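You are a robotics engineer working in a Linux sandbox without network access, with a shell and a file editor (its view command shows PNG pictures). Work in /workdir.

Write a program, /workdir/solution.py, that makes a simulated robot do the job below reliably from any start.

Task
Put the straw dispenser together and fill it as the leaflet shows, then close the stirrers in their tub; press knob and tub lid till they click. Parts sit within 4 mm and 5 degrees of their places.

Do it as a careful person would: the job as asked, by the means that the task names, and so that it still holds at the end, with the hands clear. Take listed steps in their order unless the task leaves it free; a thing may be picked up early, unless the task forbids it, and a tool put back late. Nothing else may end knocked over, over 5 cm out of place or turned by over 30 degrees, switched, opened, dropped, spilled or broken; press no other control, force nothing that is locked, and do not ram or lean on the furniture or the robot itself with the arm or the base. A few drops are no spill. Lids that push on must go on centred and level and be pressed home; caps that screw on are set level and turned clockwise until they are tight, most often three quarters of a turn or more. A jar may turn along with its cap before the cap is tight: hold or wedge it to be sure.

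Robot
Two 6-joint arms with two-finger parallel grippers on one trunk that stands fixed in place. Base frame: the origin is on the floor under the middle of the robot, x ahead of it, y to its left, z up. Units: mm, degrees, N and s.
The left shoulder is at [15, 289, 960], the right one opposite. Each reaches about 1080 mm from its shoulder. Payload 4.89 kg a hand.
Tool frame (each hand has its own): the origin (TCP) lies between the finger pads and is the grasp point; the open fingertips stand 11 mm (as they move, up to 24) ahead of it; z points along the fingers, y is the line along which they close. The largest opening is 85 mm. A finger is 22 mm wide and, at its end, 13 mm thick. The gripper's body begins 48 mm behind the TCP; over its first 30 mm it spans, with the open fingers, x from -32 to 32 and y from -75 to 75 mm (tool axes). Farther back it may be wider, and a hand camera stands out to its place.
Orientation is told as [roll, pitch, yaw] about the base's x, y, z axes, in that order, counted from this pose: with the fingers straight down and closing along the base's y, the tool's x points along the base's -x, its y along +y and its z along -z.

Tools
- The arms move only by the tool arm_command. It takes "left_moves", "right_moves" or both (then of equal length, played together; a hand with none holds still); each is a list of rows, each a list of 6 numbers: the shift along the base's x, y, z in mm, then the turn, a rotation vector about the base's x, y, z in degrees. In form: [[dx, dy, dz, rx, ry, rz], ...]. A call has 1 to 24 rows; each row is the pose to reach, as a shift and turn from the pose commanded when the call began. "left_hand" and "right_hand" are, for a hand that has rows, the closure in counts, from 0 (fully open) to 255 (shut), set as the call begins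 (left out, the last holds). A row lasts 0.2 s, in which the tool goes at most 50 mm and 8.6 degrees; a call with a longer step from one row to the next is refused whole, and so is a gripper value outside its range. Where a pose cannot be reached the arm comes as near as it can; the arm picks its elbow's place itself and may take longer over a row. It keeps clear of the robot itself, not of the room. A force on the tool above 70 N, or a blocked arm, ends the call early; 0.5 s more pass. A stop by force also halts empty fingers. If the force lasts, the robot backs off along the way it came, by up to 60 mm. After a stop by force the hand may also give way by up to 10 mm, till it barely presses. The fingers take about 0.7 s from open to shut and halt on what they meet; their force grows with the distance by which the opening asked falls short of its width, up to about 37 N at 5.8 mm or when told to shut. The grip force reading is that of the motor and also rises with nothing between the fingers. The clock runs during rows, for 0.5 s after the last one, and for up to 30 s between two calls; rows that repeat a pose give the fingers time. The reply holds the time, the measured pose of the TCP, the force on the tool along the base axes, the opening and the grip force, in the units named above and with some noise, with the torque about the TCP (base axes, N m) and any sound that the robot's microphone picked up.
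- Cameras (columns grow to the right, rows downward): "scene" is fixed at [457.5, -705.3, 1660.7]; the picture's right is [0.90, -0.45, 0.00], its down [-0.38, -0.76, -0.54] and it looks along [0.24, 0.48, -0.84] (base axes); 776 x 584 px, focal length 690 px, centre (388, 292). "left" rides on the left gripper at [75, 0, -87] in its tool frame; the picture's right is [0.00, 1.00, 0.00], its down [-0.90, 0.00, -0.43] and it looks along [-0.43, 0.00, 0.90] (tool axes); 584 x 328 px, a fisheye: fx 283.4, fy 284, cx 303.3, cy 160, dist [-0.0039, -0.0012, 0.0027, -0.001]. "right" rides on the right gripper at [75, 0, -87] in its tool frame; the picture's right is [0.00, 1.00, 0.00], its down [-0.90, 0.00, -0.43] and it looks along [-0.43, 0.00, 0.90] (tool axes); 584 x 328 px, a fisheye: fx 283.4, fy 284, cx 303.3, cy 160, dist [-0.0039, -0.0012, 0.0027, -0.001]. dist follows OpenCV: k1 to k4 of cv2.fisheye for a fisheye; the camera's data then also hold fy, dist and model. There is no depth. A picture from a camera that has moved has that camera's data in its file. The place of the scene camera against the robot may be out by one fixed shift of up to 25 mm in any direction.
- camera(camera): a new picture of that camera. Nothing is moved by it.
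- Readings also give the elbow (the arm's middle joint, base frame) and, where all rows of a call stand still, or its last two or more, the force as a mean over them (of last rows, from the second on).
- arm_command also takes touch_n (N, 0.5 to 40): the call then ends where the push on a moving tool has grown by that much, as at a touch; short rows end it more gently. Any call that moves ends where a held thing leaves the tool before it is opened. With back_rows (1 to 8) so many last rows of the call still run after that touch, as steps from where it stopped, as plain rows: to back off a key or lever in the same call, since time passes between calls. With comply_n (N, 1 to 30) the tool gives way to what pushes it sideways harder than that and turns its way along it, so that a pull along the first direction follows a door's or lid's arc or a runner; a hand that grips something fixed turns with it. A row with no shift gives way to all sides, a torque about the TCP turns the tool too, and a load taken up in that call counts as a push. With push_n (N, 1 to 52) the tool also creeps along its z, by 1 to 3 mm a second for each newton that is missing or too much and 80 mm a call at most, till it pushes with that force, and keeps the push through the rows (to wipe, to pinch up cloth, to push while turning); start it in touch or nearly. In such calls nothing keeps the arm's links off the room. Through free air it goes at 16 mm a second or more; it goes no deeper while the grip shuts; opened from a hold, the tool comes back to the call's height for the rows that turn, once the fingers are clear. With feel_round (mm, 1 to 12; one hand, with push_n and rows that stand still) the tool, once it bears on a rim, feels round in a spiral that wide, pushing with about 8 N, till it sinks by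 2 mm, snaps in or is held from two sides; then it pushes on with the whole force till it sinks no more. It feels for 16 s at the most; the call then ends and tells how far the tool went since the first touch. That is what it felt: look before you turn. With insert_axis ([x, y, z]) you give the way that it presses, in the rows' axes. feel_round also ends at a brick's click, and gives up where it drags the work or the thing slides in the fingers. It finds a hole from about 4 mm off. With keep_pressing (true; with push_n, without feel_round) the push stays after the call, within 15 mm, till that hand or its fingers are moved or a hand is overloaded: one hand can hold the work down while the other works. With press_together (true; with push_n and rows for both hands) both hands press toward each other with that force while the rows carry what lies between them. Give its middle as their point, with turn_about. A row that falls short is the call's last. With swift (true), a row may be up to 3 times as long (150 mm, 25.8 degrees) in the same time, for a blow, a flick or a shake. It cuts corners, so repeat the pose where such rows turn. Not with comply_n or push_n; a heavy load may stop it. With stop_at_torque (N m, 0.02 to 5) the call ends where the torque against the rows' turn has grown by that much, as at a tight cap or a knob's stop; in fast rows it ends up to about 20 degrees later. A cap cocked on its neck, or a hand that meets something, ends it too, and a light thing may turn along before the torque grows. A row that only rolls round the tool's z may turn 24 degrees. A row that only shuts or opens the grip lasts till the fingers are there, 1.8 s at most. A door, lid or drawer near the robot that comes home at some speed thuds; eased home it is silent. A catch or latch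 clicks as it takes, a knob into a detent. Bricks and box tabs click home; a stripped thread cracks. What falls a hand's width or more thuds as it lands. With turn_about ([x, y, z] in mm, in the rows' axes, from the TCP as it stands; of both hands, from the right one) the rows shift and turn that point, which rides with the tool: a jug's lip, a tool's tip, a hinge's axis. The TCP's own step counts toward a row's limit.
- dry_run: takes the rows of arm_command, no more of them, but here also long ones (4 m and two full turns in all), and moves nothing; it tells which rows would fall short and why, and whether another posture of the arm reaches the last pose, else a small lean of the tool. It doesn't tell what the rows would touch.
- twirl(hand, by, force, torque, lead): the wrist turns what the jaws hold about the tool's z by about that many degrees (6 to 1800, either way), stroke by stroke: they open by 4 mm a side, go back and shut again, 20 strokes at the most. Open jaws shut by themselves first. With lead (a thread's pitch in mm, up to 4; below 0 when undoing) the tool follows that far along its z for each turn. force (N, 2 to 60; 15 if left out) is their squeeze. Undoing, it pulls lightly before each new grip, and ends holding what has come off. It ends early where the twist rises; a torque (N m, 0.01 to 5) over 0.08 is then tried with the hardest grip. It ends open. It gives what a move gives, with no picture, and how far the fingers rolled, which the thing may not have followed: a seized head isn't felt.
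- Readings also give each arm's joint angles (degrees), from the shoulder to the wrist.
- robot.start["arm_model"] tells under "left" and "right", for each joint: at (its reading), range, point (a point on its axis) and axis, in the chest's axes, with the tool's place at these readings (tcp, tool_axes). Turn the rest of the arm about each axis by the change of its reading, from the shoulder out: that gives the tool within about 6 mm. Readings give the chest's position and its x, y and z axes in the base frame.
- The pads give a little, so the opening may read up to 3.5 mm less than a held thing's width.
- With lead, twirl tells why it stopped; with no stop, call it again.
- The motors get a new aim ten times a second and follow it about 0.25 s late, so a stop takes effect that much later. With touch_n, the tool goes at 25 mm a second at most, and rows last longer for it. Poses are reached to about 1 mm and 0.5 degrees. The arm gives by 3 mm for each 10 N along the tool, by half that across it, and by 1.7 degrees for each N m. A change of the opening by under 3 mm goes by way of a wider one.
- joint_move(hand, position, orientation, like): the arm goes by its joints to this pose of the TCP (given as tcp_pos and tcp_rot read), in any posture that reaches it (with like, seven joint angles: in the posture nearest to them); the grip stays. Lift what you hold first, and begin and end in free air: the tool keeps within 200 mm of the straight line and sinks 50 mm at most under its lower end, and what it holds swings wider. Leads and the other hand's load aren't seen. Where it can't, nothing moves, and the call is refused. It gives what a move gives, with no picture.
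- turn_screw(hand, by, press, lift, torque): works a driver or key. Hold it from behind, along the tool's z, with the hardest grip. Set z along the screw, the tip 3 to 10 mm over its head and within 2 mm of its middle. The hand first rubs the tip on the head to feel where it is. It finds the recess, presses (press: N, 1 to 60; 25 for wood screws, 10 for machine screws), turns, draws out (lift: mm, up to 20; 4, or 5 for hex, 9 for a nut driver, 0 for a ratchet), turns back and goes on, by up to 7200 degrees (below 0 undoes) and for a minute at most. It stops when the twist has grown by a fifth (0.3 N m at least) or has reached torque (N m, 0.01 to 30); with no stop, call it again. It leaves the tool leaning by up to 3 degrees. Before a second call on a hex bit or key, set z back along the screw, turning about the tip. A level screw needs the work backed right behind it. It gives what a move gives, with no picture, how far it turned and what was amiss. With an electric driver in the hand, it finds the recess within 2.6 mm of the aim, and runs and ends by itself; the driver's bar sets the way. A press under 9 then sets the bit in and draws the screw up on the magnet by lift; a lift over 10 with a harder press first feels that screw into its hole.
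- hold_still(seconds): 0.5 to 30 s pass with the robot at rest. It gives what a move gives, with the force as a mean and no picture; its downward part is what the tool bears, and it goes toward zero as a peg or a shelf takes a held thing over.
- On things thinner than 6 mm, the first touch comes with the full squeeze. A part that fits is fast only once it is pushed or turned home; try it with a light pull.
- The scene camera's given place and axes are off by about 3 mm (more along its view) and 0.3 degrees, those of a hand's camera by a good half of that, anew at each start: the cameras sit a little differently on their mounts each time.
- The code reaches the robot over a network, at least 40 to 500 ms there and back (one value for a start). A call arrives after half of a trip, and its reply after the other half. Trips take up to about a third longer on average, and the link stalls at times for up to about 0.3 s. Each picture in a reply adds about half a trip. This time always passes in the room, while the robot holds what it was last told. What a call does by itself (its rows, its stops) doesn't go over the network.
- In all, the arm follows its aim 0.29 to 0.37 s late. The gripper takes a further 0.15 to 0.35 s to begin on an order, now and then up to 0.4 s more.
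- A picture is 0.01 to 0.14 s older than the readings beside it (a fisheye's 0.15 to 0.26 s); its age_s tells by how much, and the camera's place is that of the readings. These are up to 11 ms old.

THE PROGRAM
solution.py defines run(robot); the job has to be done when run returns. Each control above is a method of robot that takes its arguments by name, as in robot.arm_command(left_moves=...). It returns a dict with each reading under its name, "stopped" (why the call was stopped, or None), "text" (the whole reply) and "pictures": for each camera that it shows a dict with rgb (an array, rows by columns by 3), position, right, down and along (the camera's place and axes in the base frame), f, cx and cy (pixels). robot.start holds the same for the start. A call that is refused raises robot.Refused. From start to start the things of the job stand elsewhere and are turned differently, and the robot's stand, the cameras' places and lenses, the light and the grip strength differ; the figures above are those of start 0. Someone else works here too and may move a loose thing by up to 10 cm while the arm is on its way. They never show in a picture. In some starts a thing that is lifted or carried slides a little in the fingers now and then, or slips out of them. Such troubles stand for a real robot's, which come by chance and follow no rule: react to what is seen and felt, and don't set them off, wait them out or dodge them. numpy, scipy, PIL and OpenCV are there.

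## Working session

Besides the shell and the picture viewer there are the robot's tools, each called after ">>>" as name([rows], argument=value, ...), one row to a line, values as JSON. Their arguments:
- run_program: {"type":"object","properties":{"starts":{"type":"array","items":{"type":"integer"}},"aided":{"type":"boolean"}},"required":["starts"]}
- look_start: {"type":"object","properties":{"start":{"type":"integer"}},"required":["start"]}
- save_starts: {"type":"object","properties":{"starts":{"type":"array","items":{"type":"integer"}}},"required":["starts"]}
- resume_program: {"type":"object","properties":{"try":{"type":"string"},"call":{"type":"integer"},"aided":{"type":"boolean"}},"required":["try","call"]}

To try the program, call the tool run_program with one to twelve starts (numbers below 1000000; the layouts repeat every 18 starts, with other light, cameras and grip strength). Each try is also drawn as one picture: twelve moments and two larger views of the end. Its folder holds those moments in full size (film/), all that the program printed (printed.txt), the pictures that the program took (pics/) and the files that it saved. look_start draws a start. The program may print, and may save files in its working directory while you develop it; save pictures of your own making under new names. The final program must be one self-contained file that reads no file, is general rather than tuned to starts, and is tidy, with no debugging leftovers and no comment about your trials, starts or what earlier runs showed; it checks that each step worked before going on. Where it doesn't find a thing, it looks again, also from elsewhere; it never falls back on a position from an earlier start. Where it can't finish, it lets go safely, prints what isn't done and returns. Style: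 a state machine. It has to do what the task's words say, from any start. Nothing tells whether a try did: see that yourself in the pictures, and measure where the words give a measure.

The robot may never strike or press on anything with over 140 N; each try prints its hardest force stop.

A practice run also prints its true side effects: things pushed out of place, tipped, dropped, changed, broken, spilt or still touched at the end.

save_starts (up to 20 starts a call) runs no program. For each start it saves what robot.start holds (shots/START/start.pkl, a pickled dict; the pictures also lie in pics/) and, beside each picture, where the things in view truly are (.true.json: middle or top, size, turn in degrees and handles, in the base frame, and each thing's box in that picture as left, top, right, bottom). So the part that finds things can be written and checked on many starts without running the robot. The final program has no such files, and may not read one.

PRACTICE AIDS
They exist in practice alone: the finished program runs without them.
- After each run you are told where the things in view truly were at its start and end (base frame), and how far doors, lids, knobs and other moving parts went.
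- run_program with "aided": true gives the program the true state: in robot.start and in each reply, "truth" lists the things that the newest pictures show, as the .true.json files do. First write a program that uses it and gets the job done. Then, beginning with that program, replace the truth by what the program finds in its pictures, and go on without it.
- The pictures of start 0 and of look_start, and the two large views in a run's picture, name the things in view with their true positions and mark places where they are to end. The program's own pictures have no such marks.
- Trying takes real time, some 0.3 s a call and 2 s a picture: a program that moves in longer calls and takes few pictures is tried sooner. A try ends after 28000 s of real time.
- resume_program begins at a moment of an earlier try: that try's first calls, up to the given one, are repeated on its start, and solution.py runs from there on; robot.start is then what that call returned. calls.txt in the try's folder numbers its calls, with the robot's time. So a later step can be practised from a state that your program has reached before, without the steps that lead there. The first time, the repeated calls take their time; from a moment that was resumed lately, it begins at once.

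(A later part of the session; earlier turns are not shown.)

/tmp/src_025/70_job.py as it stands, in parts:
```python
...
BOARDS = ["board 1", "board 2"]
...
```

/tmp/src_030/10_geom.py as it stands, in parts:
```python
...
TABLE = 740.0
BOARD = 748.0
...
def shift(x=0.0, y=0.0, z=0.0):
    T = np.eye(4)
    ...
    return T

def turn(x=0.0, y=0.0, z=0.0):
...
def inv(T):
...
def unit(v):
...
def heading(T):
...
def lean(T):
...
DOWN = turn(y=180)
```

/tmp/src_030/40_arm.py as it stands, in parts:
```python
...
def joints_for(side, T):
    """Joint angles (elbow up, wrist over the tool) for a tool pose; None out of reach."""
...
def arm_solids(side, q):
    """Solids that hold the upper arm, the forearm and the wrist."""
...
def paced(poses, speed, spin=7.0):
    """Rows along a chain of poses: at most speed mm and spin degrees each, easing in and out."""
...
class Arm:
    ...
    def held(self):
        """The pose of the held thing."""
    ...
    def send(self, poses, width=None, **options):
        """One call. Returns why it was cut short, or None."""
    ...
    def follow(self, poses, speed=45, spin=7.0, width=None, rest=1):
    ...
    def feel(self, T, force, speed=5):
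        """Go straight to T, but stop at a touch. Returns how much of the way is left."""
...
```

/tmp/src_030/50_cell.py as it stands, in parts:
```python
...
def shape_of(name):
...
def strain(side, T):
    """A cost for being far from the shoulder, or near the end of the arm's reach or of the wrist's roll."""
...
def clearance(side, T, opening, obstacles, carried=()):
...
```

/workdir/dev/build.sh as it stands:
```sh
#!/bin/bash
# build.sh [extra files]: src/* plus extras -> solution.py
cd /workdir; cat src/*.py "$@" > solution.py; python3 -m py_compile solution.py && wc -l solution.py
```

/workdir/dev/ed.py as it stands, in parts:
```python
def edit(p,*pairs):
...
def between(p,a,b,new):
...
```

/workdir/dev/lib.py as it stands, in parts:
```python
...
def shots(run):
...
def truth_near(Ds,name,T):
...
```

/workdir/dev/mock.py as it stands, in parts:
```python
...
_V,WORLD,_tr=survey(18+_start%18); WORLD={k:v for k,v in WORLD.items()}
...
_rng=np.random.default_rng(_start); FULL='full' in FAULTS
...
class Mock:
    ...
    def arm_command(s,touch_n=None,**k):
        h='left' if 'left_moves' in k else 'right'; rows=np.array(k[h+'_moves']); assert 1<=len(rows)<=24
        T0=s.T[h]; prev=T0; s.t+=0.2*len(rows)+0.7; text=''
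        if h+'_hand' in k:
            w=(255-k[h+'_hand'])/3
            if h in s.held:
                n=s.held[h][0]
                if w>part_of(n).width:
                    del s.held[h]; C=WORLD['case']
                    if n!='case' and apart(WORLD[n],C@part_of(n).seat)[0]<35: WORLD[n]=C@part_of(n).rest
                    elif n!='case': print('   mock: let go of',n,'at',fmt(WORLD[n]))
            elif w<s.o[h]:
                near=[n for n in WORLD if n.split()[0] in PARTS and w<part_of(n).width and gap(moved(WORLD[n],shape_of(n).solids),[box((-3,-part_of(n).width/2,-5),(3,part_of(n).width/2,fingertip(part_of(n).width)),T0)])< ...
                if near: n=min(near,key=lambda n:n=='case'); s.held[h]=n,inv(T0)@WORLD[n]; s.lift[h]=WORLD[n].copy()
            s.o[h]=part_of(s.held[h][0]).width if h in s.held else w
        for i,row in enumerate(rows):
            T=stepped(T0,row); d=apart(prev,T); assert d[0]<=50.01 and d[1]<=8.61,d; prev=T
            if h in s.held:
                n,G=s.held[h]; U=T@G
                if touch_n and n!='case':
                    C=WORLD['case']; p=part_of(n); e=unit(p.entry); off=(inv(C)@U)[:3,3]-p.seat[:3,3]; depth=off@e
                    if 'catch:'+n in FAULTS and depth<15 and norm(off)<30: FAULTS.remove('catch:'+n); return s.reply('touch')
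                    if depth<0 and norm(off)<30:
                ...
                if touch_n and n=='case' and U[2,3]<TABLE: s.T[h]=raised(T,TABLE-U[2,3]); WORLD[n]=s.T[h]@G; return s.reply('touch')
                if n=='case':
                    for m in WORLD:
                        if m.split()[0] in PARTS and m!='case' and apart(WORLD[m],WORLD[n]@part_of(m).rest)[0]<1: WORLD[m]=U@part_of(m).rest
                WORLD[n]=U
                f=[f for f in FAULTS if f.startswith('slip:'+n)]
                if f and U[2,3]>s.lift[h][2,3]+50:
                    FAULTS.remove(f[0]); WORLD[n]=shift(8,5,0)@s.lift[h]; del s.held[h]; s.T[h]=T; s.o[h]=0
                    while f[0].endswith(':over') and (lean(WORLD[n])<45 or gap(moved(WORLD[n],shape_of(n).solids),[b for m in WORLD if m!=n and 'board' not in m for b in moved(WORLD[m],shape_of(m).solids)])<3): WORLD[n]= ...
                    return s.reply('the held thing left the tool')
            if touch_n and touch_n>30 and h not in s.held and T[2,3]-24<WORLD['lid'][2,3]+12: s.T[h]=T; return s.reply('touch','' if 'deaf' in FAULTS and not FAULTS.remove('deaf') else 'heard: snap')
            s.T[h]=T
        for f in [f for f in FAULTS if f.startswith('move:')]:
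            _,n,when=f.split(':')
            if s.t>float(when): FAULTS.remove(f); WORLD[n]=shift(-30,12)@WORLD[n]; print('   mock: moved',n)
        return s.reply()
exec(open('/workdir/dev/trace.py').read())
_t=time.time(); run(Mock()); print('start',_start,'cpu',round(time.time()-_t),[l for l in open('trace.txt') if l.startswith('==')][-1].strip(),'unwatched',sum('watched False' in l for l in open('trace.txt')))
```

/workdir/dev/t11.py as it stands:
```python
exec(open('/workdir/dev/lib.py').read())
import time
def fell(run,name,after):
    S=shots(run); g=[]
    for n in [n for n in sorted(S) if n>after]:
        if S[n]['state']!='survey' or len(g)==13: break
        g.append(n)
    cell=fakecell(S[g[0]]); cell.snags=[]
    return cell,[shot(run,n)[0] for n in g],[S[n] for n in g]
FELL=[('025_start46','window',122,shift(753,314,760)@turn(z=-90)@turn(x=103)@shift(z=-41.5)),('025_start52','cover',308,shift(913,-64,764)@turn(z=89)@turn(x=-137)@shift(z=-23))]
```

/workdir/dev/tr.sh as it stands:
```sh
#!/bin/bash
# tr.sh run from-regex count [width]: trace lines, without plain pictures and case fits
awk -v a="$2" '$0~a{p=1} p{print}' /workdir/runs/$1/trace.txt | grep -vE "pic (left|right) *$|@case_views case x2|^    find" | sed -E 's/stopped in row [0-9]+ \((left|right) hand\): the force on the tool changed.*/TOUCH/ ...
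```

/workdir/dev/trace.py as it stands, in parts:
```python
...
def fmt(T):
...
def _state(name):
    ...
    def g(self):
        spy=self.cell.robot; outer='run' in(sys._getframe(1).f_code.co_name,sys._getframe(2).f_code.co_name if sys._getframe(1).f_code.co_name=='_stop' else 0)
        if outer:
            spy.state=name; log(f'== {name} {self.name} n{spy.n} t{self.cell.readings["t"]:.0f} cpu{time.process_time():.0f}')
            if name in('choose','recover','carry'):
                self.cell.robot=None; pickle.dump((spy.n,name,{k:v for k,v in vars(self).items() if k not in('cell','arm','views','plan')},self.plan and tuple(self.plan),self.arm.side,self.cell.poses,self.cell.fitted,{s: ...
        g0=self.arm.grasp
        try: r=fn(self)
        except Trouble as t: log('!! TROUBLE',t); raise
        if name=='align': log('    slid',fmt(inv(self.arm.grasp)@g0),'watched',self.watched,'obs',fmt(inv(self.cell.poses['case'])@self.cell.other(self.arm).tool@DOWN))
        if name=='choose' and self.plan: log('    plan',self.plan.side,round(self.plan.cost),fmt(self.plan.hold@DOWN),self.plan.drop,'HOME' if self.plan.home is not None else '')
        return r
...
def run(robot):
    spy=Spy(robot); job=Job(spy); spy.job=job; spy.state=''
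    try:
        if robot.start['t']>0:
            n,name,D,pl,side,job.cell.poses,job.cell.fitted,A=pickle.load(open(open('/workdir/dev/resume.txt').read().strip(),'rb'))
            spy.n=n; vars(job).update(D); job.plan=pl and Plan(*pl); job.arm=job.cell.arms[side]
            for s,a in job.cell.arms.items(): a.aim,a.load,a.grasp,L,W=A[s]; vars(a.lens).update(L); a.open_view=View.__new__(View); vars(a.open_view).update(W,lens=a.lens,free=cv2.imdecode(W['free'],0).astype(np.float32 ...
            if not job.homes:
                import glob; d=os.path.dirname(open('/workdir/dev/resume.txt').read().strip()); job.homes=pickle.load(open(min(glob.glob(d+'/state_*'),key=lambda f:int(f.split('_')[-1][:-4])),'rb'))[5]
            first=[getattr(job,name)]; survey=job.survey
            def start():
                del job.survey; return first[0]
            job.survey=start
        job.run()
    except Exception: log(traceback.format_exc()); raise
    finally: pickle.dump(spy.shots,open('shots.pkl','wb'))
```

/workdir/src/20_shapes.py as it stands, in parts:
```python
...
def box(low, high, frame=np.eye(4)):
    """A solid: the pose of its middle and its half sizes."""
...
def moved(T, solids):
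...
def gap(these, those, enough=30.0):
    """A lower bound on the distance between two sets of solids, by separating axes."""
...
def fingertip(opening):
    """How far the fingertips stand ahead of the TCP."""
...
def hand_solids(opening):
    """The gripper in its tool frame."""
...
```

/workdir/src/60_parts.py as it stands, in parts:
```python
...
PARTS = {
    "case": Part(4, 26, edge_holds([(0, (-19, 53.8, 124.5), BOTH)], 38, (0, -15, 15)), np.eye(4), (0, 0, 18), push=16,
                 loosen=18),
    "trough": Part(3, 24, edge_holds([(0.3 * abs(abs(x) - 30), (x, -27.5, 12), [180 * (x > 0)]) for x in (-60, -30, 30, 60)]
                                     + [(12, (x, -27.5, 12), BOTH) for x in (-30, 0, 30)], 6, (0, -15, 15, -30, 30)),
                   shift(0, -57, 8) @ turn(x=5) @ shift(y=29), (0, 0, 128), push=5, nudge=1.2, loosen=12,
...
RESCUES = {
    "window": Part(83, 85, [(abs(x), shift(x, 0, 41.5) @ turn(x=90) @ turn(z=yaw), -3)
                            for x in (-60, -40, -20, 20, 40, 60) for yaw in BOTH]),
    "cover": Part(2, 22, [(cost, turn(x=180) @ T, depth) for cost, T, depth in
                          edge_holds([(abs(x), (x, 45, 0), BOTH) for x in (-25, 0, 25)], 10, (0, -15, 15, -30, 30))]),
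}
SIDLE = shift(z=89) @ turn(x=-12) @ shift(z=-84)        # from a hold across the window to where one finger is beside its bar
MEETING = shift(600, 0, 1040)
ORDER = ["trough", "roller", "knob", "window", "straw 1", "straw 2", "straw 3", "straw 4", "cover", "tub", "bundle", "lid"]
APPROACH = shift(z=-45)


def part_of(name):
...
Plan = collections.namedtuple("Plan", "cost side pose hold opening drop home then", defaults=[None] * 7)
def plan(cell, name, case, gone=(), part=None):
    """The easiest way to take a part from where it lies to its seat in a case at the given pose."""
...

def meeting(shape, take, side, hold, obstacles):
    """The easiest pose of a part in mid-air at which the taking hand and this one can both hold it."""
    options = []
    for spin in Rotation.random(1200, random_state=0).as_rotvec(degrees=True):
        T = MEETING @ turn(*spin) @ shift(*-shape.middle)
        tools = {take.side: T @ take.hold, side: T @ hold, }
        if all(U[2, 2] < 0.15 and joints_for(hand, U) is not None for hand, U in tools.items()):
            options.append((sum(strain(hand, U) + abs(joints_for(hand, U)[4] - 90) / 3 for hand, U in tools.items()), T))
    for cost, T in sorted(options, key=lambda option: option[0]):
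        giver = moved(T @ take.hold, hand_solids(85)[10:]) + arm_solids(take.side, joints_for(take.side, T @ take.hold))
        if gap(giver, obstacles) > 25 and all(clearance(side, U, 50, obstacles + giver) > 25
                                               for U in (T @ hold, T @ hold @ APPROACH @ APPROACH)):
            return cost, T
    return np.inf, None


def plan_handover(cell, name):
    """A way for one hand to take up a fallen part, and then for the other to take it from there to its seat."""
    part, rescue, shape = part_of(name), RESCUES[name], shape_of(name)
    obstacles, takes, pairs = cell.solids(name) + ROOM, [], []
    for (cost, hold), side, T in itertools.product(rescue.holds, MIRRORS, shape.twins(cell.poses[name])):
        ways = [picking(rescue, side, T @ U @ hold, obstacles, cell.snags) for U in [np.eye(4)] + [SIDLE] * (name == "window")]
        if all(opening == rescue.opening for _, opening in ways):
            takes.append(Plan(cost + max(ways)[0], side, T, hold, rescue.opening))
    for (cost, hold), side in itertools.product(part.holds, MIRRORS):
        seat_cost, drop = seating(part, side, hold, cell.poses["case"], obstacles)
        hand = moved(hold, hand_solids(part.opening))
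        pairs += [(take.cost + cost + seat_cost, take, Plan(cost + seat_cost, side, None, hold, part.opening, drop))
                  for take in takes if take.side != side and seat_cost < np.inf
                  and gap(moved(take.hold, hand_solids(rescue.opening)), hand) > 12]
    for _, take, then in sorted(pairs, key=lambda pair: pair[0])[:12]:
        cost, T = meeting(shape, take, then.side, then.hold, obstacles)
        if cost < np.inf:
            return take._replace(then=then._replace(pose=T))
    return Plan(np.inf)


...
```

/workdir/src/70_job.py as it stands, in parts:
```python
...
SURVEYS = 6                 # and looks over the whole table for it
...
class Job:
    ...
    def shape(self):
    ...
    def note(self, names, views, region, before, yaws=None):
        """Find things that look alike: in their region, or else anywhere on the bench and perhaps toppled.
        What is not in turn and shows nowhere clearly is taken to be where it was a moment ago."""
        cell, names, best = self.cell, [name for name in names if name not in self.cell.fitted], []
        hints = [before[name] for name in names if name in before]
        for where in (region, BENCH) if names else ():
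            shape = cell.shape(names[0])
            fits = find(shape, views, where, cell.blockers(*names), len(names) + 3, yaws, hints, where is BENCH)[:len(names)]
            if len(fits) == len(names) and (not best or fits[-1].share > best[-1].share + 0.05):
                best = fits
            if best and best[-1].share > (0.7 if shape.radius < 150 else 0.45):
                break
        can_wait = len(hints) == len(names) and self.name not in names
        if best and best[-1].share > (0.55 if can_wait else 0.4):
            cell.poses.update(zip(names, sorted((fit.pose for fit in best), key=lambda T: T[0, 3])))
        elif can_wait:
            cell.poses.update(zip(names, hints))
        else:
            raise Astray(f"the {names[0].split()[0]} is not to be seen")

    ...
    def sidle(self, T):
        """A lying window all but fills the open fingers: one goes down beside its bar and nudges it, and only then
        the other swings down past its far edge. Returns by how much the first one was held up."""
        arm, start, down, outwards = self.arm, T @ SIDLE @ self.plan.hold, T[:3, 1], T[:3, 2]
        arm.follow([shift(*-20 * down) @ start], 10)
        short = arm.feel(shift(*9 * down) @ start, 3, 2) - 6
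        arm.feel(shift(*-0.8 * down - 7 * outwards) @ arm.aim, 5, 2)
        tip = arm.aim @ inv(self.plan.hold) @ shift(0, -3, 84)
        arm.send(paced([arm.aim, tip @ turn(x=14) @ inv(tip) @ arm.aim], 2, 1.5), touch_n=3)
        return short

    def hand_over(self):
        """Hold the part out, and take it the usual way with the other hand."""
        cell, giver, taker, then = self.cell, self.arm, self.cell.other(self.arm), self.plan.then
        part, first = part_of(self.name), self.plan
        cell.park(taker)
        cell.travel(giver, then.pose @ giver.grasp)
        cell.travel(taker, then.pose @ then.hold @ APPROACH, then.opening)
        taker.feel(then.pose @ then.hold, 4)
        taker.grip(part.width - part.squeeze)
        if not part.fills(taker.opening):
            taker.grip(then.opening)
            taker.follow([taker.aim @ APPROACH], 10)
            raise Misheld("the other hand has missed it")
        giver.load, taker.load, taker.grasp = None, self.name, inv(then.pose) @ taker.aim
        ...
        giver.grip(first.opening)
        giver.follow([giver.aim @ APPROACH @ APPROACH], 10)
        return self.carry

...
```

```bash
cd /workdir; cat > dev/q.py <<'E'
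exec(open('/workdir/dev/t11.py').read())
run,name,after,T=FELL[0]
cell,V,Ds=fell(run,name,after); print(fmt(cell.poses['tub']),truth_near(Ds,'tub',cell.poses['tub']),[n for n,D in shots(run).items() if D is Ds[0]])
E
python3 dev/q.py; grep -E "find tub|== survey|TROUBLE" runs/025_start46/trace.txt | cut -c1-170 | head -12; grep -h "find tub" runs/02[69]*/trace.txt | awk '{print $8}' | sed 's/.*\]//' | sort -n | head -12 | tr '\n' ' '
```

```text
[726.9 418.7 748.0|0.7 -0.4 -0.0] [-592.53  129.99 -784.03] [125]
== survey trough n0 t0 cpu1
    find tub [726.9 418.7 748.0|0.7 -0.4 -0.0]0.89 [560.3 352.2 748.4|0.2 1.0 0.0]0.46
!! TROUBLE the left arm was stopped: stopped in row 9 (left hand): the held thing left the tool; the commanded pose is now the measured one
== survey window n122 t307 cpu72
    find tub [589.1 432.9 748.8|0.4 0.2 0.0]0.49 [563.1 353.4 748.6|0.9 -0.1 -0.0]0.45
    find tub [585.2 476.9 752.7|1.7 85.7 2.2]0.59 [880.9 490.2 756.4|-0.4 80.6 91.6]0.54
!! TROUBLE the window is not where it was
== survey window n155 t398 cpu151
    find tub [583.6 479.9 746.0|1.9 81.1 0.9]0.58 [553.5 361.1 748.7|0.3 -0.4 -0.0]0.41
    find tub [880.3 488.8 760.7|0.5 81.2 93.9]0.56 [785.0 490.7 757.2|0.0 82.8 88.9]0.57
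!! TROUBLE the window is not to be seen
== survey window n183 t448 cpu221
      [399.8 [426.5 [441.1 [447.9 [449.3 [462.3 
```

```bash
cd /workdir; cat > /tmp/e.py <<'E'
exec(open('/workdir/dev/ed.py').read())
edit('70_job.py',
('''        elif can_wait:
            cell.poses.update(zip(names, hints))
        else:
''','''        elif not can_wait:
'''))
edit('60_parts.py',("side: T @ hold, }","side: T @ hold}"))
p='/workdir/dev/trace.py'; s=open(p).read()
s=s.replace("self.plan and tuple(self.plan),","tuple(self.plan._replace(then=self.plan.then and tuple(self.plan.then))),")
s=s.replace("job.plan=pl and Plan(*pl);","job.plan=Plan(*pl); job.plan=job.plan._replace(then=job.plan.then and Plan(*job.plan.then));")
s=s.replace("            if not job.homes:","            for b in BOARDS: job.cell.poses[b]=job.cell.poses[b]@turn(z=180*(job.cell.poses[b][0,0]<0))\n            if not job.homes:")
s=s.replace("if name=='choose' and self.plan:","if name=='choose' and self.plan.side:").replace("'HOME' if self.plan.home is not None else '')","'HOME' if self.plan.home is not None else '',self.plan.then and 'THEN '+fmt(self.plan.then.pose)+fmt(self.plan.then.hold@DOWN) or '')")
open(p,'w').write(s)
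p='/workdir/dev/mock.py'; s=open(p).read()
s=s.replace("""                if w>part_of(n).width:
                    del s.held[h]; C=WORLD['case']
                    if n!='case' and""","""                if w>s.o[h]:
                    del s.held[h]; C=WORLD['case']
                    if any(m==n for m,_ in s.held.values()): pass
                    elif n!='case' and""")
s=s.replace("""                near=[n for n in WORLD if n.split()[0] in PARTS and w<part_of(n).width and gap(moved(WORLD[n],shape_of(n).solids),[box((-3,-part_of(n).width/2,-5),(3,part_of(n).width/2,fingertip(part_of(n).width)),T0)])<0]
                if near: n=min(near,key=lambda n:n=='case'); s.held[h]=n,inv(T0)@WORLD[n]; s.lift[h]=WORLD[n].copy()
            s.o[h]=part_of(s.held[h][0]).width if h in s.held else w""","""                W=lambda n:(RESCUES[n] if n in RESCUES and lean(WORLD[n])>45 and not s.held else part_of(n)).width
                near=[n for n in WORLD if n.split()[0] in PARTS and w<W(n) and gap(moved(WORLD[n],shape_of(n).solids),[box((-3,-W(n)/2,-5),(3,W(n)/2,fingertip(W(n))),T0)])<0]
                if near: n=min(near,key=lambda n:n=='case'); s.o[h]=W(n); s.held[h]=n,inv(T0)@WORLD[n]; s.lift[h]=WORLD[n].copy()
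            if h not in s.held: s.o[h]=w""")
s=s.replace("""WORLD[n]=shift(*_rng.normal(size=2)*25)@shift(*s.lift[h][:2,3],0)@shift(-45,20,TABLE+{""","""WORLD[n]=shift(*_rng.normal(size=2)*25)@shift(*s.lift[h][:2,3],0)@turn(z=heading(s.lift[h])+_rng.normal()*20+180*_rng.integers(2))@(shift(0,30,BOARD+24)@turn(x=103) if n=='window' else shift(z=TABLE+49)@turn(x=137)) if n in RESCUES else shift(*_rng.normal(size=2)*25)@shift(*s.lift[h][:2,3],0)@shift(-45,20,TABLE+{""")
open(p,'w').write(s)
E
python3 /tmp/e.py; export OMP_NUM_THREADS=1; (timeout 280 python3 dev/mock.py 7 slip:window:over slip:cover:over >/tmp/a1 2>&1 &  timeout 280 python3 dev/mock.py 3 slip:window:over slip:cover:over > /tmp/a2 2>&1; wait); tail -n 12 /tmp/a1 /tmp/a2;  grep -A22 "THEN" /tmp/mock7/trace.txt | grep -v "@\|pic" | cut -c1-150 | head -30
```

```text
==> /tmp/a1 <==
  File "<string>", line 1612, in hand_over
  File "<string>", line 891, in follow
  File "<string>", line 882, in send
  File "<string>", line 1007, in call
  File "<string>", line 17, in f
  File "/workdir/dev/mock.py", line 89, in arm_command
    return s.reply()
           ~~~~~~~^^
  File "/workdir/dev/mock.py", line 41, in reply
    q=joints_for(h,T); assert q is not None,('unreachable',h,fmt(T))
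                              ^^^^^^^^^^^^^
AssertionError: ('unreachable', 'left', '[670.3 115.0 1030.8|-10.0 -86.0 49.1]')

==> /tmp/a2 <==
window, carry: the left arm was stopped: the held thing left the tool
cover, carry: the left arm was stopped: the held thing left the tool
The dispenser is put together and filled, and the stirrer tub is closed.
start 3 cpu 52 == finish end n412 t745 cpu53 unwatched 0
    plan left 41 [-20.0 -14.8 41.5|-90.0 0.0 180.0] None  THEN [597.5 1.0 998.6|-3.7 -0.7 -121.6][27.1 -0.0 85.2|0.0 -15.0 180.0]
== locate window n143 t255 cpu17
    find window
    plan left 41 [-20.0 -14.8 41.5|-90.0 0.0 180.0] None  THEN [597.5 1.0 998.6|-3.7 -0.7 -121.6][27.1 -0.0 85.2|0.0 -15.0 180.0]
  149 t269 l16 [-192.2 240.6 80.9|13.0 -0.0 -60.8] F[0. 0. 0.] M[0 0 0] o85.0 g0
  151 t270 l3 [-192.2 240.6 80.9|13.0 -0.0 -60.8] F[0. 0. 0.] M[0 0 0] o85.0 g0
  152 t271 l3 [-196.6 238.1 62.8|25.0 -0.0 -60.8] F[0. 0. 0.] M[0 0 0] o85.0 g0
  153 t276 l17T [-190.9 241.3 34.5|25.0 -0.0 -60.8] F[0. 0. 0.] M[0 0 0] o85.0 g0
  154 t277 l6T [-185.1 244.5 36.9|25.0 -0.0 -60.8] F[0. 0. 0.] M[0 0 0] o85.0 g0
  155 t280 l10T [-180.0 247.4 27.9|11.0 -0.0 -60.8] F[0. 0. 0.] M[0 0 0] o85.0 g0
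  156 t281 l3 [-180.0 247.4 27.9|11.0 -0.0 -60.8] F[0. 0. 0.] M[0 0 0] o83 g0
  157 t284 l7 [-153.3 285.2 65.9|-101.0 0.0 119.2] F[0. 0. 0.] M[0 0 0] o83 g0
== hand_over window n157 t284 cpu19
  158 t289 l24 [-166.9 187.7 206.8|-41.8 43.3 -119.6] F[0. 0. 0.] M[0 0 0] o83 g0
  159 t292 l12 [-236.3 94.0 258.6|-3.7 -0.7 -93.6] F[0. 0. 0.] M[0 0 0] o83 g0
  160 t296 r15 [-230.3 56.4 387.4|3.8 -14.3 85.4] F[0. 0. 0.] M[0 0 0] o26.0 g0
  161 t299 r12T [-232.4 67.6 343.9|3.8 -14.3 85.4] F[0. 0. 0.] M[0 0 0] o26.0 g0
  162 t300 r3 [-232.4 67.6 343.9|3.8 -14.3 85.4] F[0. 0. 0.] M[0 0 0] o6 g0
  163 t302 l3 [-237.3 114.6 300.1|-86.3 0.7 86.4] F[0. 0. 0.] M[0 0 0] o85.0 g0
  164 t304 l11 [-326.9 120.2 305.9|-86.3 0.7 86.4] F[0. 0. 0.] M[0 0 0] o85.0 g0
== carry window n164 t304 cpu19
  165 t309 l17 [-564.9 461.8 320.0|-0.0 -0.0 86.4] F[0. 0. 0.] M[0 0 0] o85.0 g0
--
    plan left 20 [-0.0 -45.0 -14.3|180.0 0.0 0.0] None  THEN [617.8 14.5 1038.4|10.0 86.0 -130.9][-0.0 -0.0 55.6|0.0 -0.0 90.0]
== locate cover n303 t549 cpu31
    find cover
    plan left 20 [-0.0 -45.0 -14.3|180.0 0.0 0.0] None  THEN [617.8 14.5 1038.4|10.0 86.0 -130.9][-0.0 -0.0 55.6|0.0 -0.0 90.0]
  309 t564 l16 [-75.2 342.0 123.1|43.0 -0.0 -74.4] F[0. 0. 0.] M[0 0 0] o22.0 g0
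  311 t565 l3 [-75.2 342.0 123.1|43.0 -0.0 -74.4] F[0. 0. 0.] M[0 0 0] o22.0 g0
  312 t569 l12T [-45.6 350.2 90.2|43.0 -0.0 -74.4] F[0. 0. 0.] M[0 0 0] o22.0 g0
```

```bash
cd /workdir; cat > /tmp/e.py <<'E'
exec(open('/workdir/dev/ed.py').read())
between('60_parts.py','def meeting(','def plan_handover','''def meeting(shape, take, then, obstacles):
    """The easiest pose of a part in mid-air at which both hands can hold it and come and go; None if there is none."""
    def ease(side, T):
        q = joints_for(side, T)
        return np.inf if q is None or T[2, 2] > 0.15 else strain(side, T) + abs(q[4] - 90) / 3

    spins = Rotation.random(1200, random_state=0).as_rotvec(degrees=True)
    poses = [MEETING @ turn(*spin) @ shift(*-shape.middle) for spin in spins]
    costs = [sum(ease(way.side, T @ way.hold @ back) for way in (take, then) for back in (np.eye(4), RETREAT)) for T in poses]
    for T in (poses[k] for k in np.argsort(costs) if costs[k] < np.inf):
        giver = moved(T @ take.hold, hand_solids(85)[10:]) + arm_solids(take.side, joints_for(take.side, T @ take.hold))
        if gap(giver, obstacles) > 25 and all(clearance(then.side, T @ then.hold @ back, 50, obstacles + giver) > 25
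                                               for back in (np.eye(4), RETREAT)):
            return T
    return None


''')
edit('60_parts.py',('''        cost, T = meeting(shape, take, then.side, then.hold, obstacles)
        if cost < np.inf:
''','''        T = meeting(shape, take, then, obstacles)
        if T is not None:
'''),("APPROACH = shift(z=-45)\n","APPROACH, RETREAT = shift(z=-45), shift(z=-80)\n"))
edit('70_job.py',("giver.aim @ APPROACH @ APPROACH","giver.aim @ RETREAT"))
E
python3 /tmp/e.py; export OMP_NUM_THREADS=1; for p in "7 1" "5 10" "12 16"; do for s in $p; do timeout 280 python3 dev/mock.py $s slip:window:over slip:cover:over 2>&1 | grep -v "left the tool" | tail -4 > /tmp/a$s & done; wait; for s in $p; do cat /tmp/a$s; done; done; ls runs/025_start46/state_* runs/025_start52/state_* | tr '\n' ' ' | sed 's/runs.025_//g'; cat dev/stop.py
```

```text
The dispenser is put together and filled, and the stirrer tub is closed.
start 7 cpu 46 == finish end n395 t730 cpu47 unwatched 0
The dispenser is put together and filled, and the stirrer tub is closed.
start 1 cpu 51 == finish end n413 t743 cpu51 unwatched 0
cover, choose: no hand can take it to its seat
cover, choose: no hand can take it to its seat
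Not done: cover, tub, bundle, lid
start 5 cpu 77 == give_up cover n440 t728 cpu78 unwatched 0
The dispenser is put together and filled, and the stirrer tub is closed.
start 10 cpu 91 == finish end n391 t702 cpu91 unwatched 0
The dispenser is put together and filled, and the stirrer tub is closed.
start 12 cpu 67 == finish end n391 t697 cpu67 unwatched 0
The dispenser is put together and filled, and the stirrer tub is closed.
start 16 cpu 64 == finish end n412 t738 cpu64 unwatched 0
start46/state_109.pkl start46/state_121.pkl start46/state_122.pkl start46/state_150.pkl start46/state_155.pkl start46/state_183.pkl start46/state_211.pkl start46/state_22.pkl start46/state_239.pkl start46/state_267.pkl start46/state_28.pkl start46/state_295.pkl start46/state_35.pkl start46/state_45.pkl start46/state_60.pkl start46/state_71.pkl start46/state_86.pkl start46/state_97.pkl start52/state_103.pkl start52/state_104.pkl start52/state_117.pkl start52/state_129.pkl start52/state_139.pkl start52/state_151.pkl start52/state_166.pkl start52/state_178.pkl start52/state_189.pkl start52/state_200.pkl start52/state_211.pkl start52/state_22.pkl start52/state_222.pkl start52/state_234.pkl start52/state_245.pkl start52/state_256.pkl start52/state_268.pkl start52/state_269.pkl start52/state_28.pkl start52/state_297.pkl start52/state_307.pkl start52/state_308.pkl start52/state_336.pkl start52/state_35.pkl start52/state_364.pkl start52/state_369.pkl start52/state_398.pkl start52/state_405.pkl start52/state_406.pkl start52/state_434.pkl start52/state_439.pkl start52/state_45.pkl start52/state_56.pkl start52/state_68.pkl start52/state_82.pkl start52/state_93.pkl 
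_choose=Job.choose
def _stop(self):
    if open('/workdir/dev/stop.txt').read().strip() in self.cell.fitted: return self.finish
    return _choose(self)
_stop.__name__='choose'; Job.choose=_stop
```

```bash
cd /workdir; echo window > dev/stop.txt; echo /workdir/runs/025_start46/state_122.pkl > dev/resume.txt; dev/build.sh dev/trace.py dev/stop.py
```

```text
1909 solution.py
```

>>> resume_program(try="025_start46", call=122, aided=true)

```text
start 46: the program ran to its end; ended at 974 s after 250 calls; force stops 0; side effects: station tub on the floor; picture: runs/030_start46/film.png
truly, at the start (base frame, mm): dispenser case middle [738.0, -17.0, 802.0], turned -90.0 degrees; jumbo straw middle [791.0, -338.0, 767.0], turned -179.0 degrees; jumbo straw middle [760.0, -339.0, 767.0], turned -179.0 degrees; jumbo straw middle [729.0, -340.0, 767.0], turned -179.0 degrees; jumbo straw middle [698.0, -340.0, 767.0], turned -179.0 degrees; straw trough middle [988.0, -365.0, 754.0], turned 137.0 degrees; grooved roller middle [833.0, -337.0, 766.0], turned 1.0 degrees; dispenser window middle [792.0, 308.0, 790.0], turned -90.0 degrees; dispenser cover middle [947.0, 335.0, 769.0], turned 82.0 degrees; slim stirrer tub middle [726.0, 417.0, 807.0], turned -59.0 degrees; stirrer bundle middle [682.0, 308.0, 805.0], turned -90.0 degrees; roller knob middle [651.0, -341.0, 765.0], turned 1.0 degrees; slim tub lid middle [602.0, 383.0, 751.0], turned -93.0 degrees; straw parts board middle [782.0, -338.0, 753.0], turned -89.0 degrees; tub parts board middle [777.0, 308.0, 755.0], turned -90.0 degrees
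truly, at the end (base frame, mm): dispenser case middle [738.0, -17.0, 802.0], turned -90.0 degrees; jumbo straw middle [790.0, -338.0, 767.0], turned -179.0 degrees; jumbo straw middle [759.0, -339.0, 767.0], turned -179.0 degrees; jumbo straw middle [728.0, -340.0, 767.0], turned -179.0 degrees; jumbo straw middle [697.0, -340.0, 767.0], turned -179.0 degrees; straw trough middle [708.0, -62.0, 756.0], turned 90.0 degrees; grooved roller middle [738.0, -66.0, 784.0], turned 180.0 degrees; dispenser window middle [748.0, 309.0, 760.0], turned -91.0 degrees; dispenser cover middle [947.0, 335.0, 769.0], turned 82.0 degrees; slim stirrer tub middle [620.0, 379.0, 23.0], turned -5.0 degrees; stirrer bundle middle [682.0, 308.0, 805.0], turned -90.0 degrees; roller knob middle [738.0, -192.0, 785.0], turned 0.0 degrees; slim tub lid middle [602.0, 383.0, 751.0], turned -93.0 degrees
window, pick: the fingers closed to 72.8 mm
window, pick: the fingers met something on the way down
window, pick: the fingers met something on the way down
window, pick: the fingers met something on the way down
window, pick: the fingers closed to 72.8 mm
window, pick: the fingers met something on the way down
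Not done: window, straw 1, straw 2, straw 3, straw 4, cover, tub, bundle, lid
```

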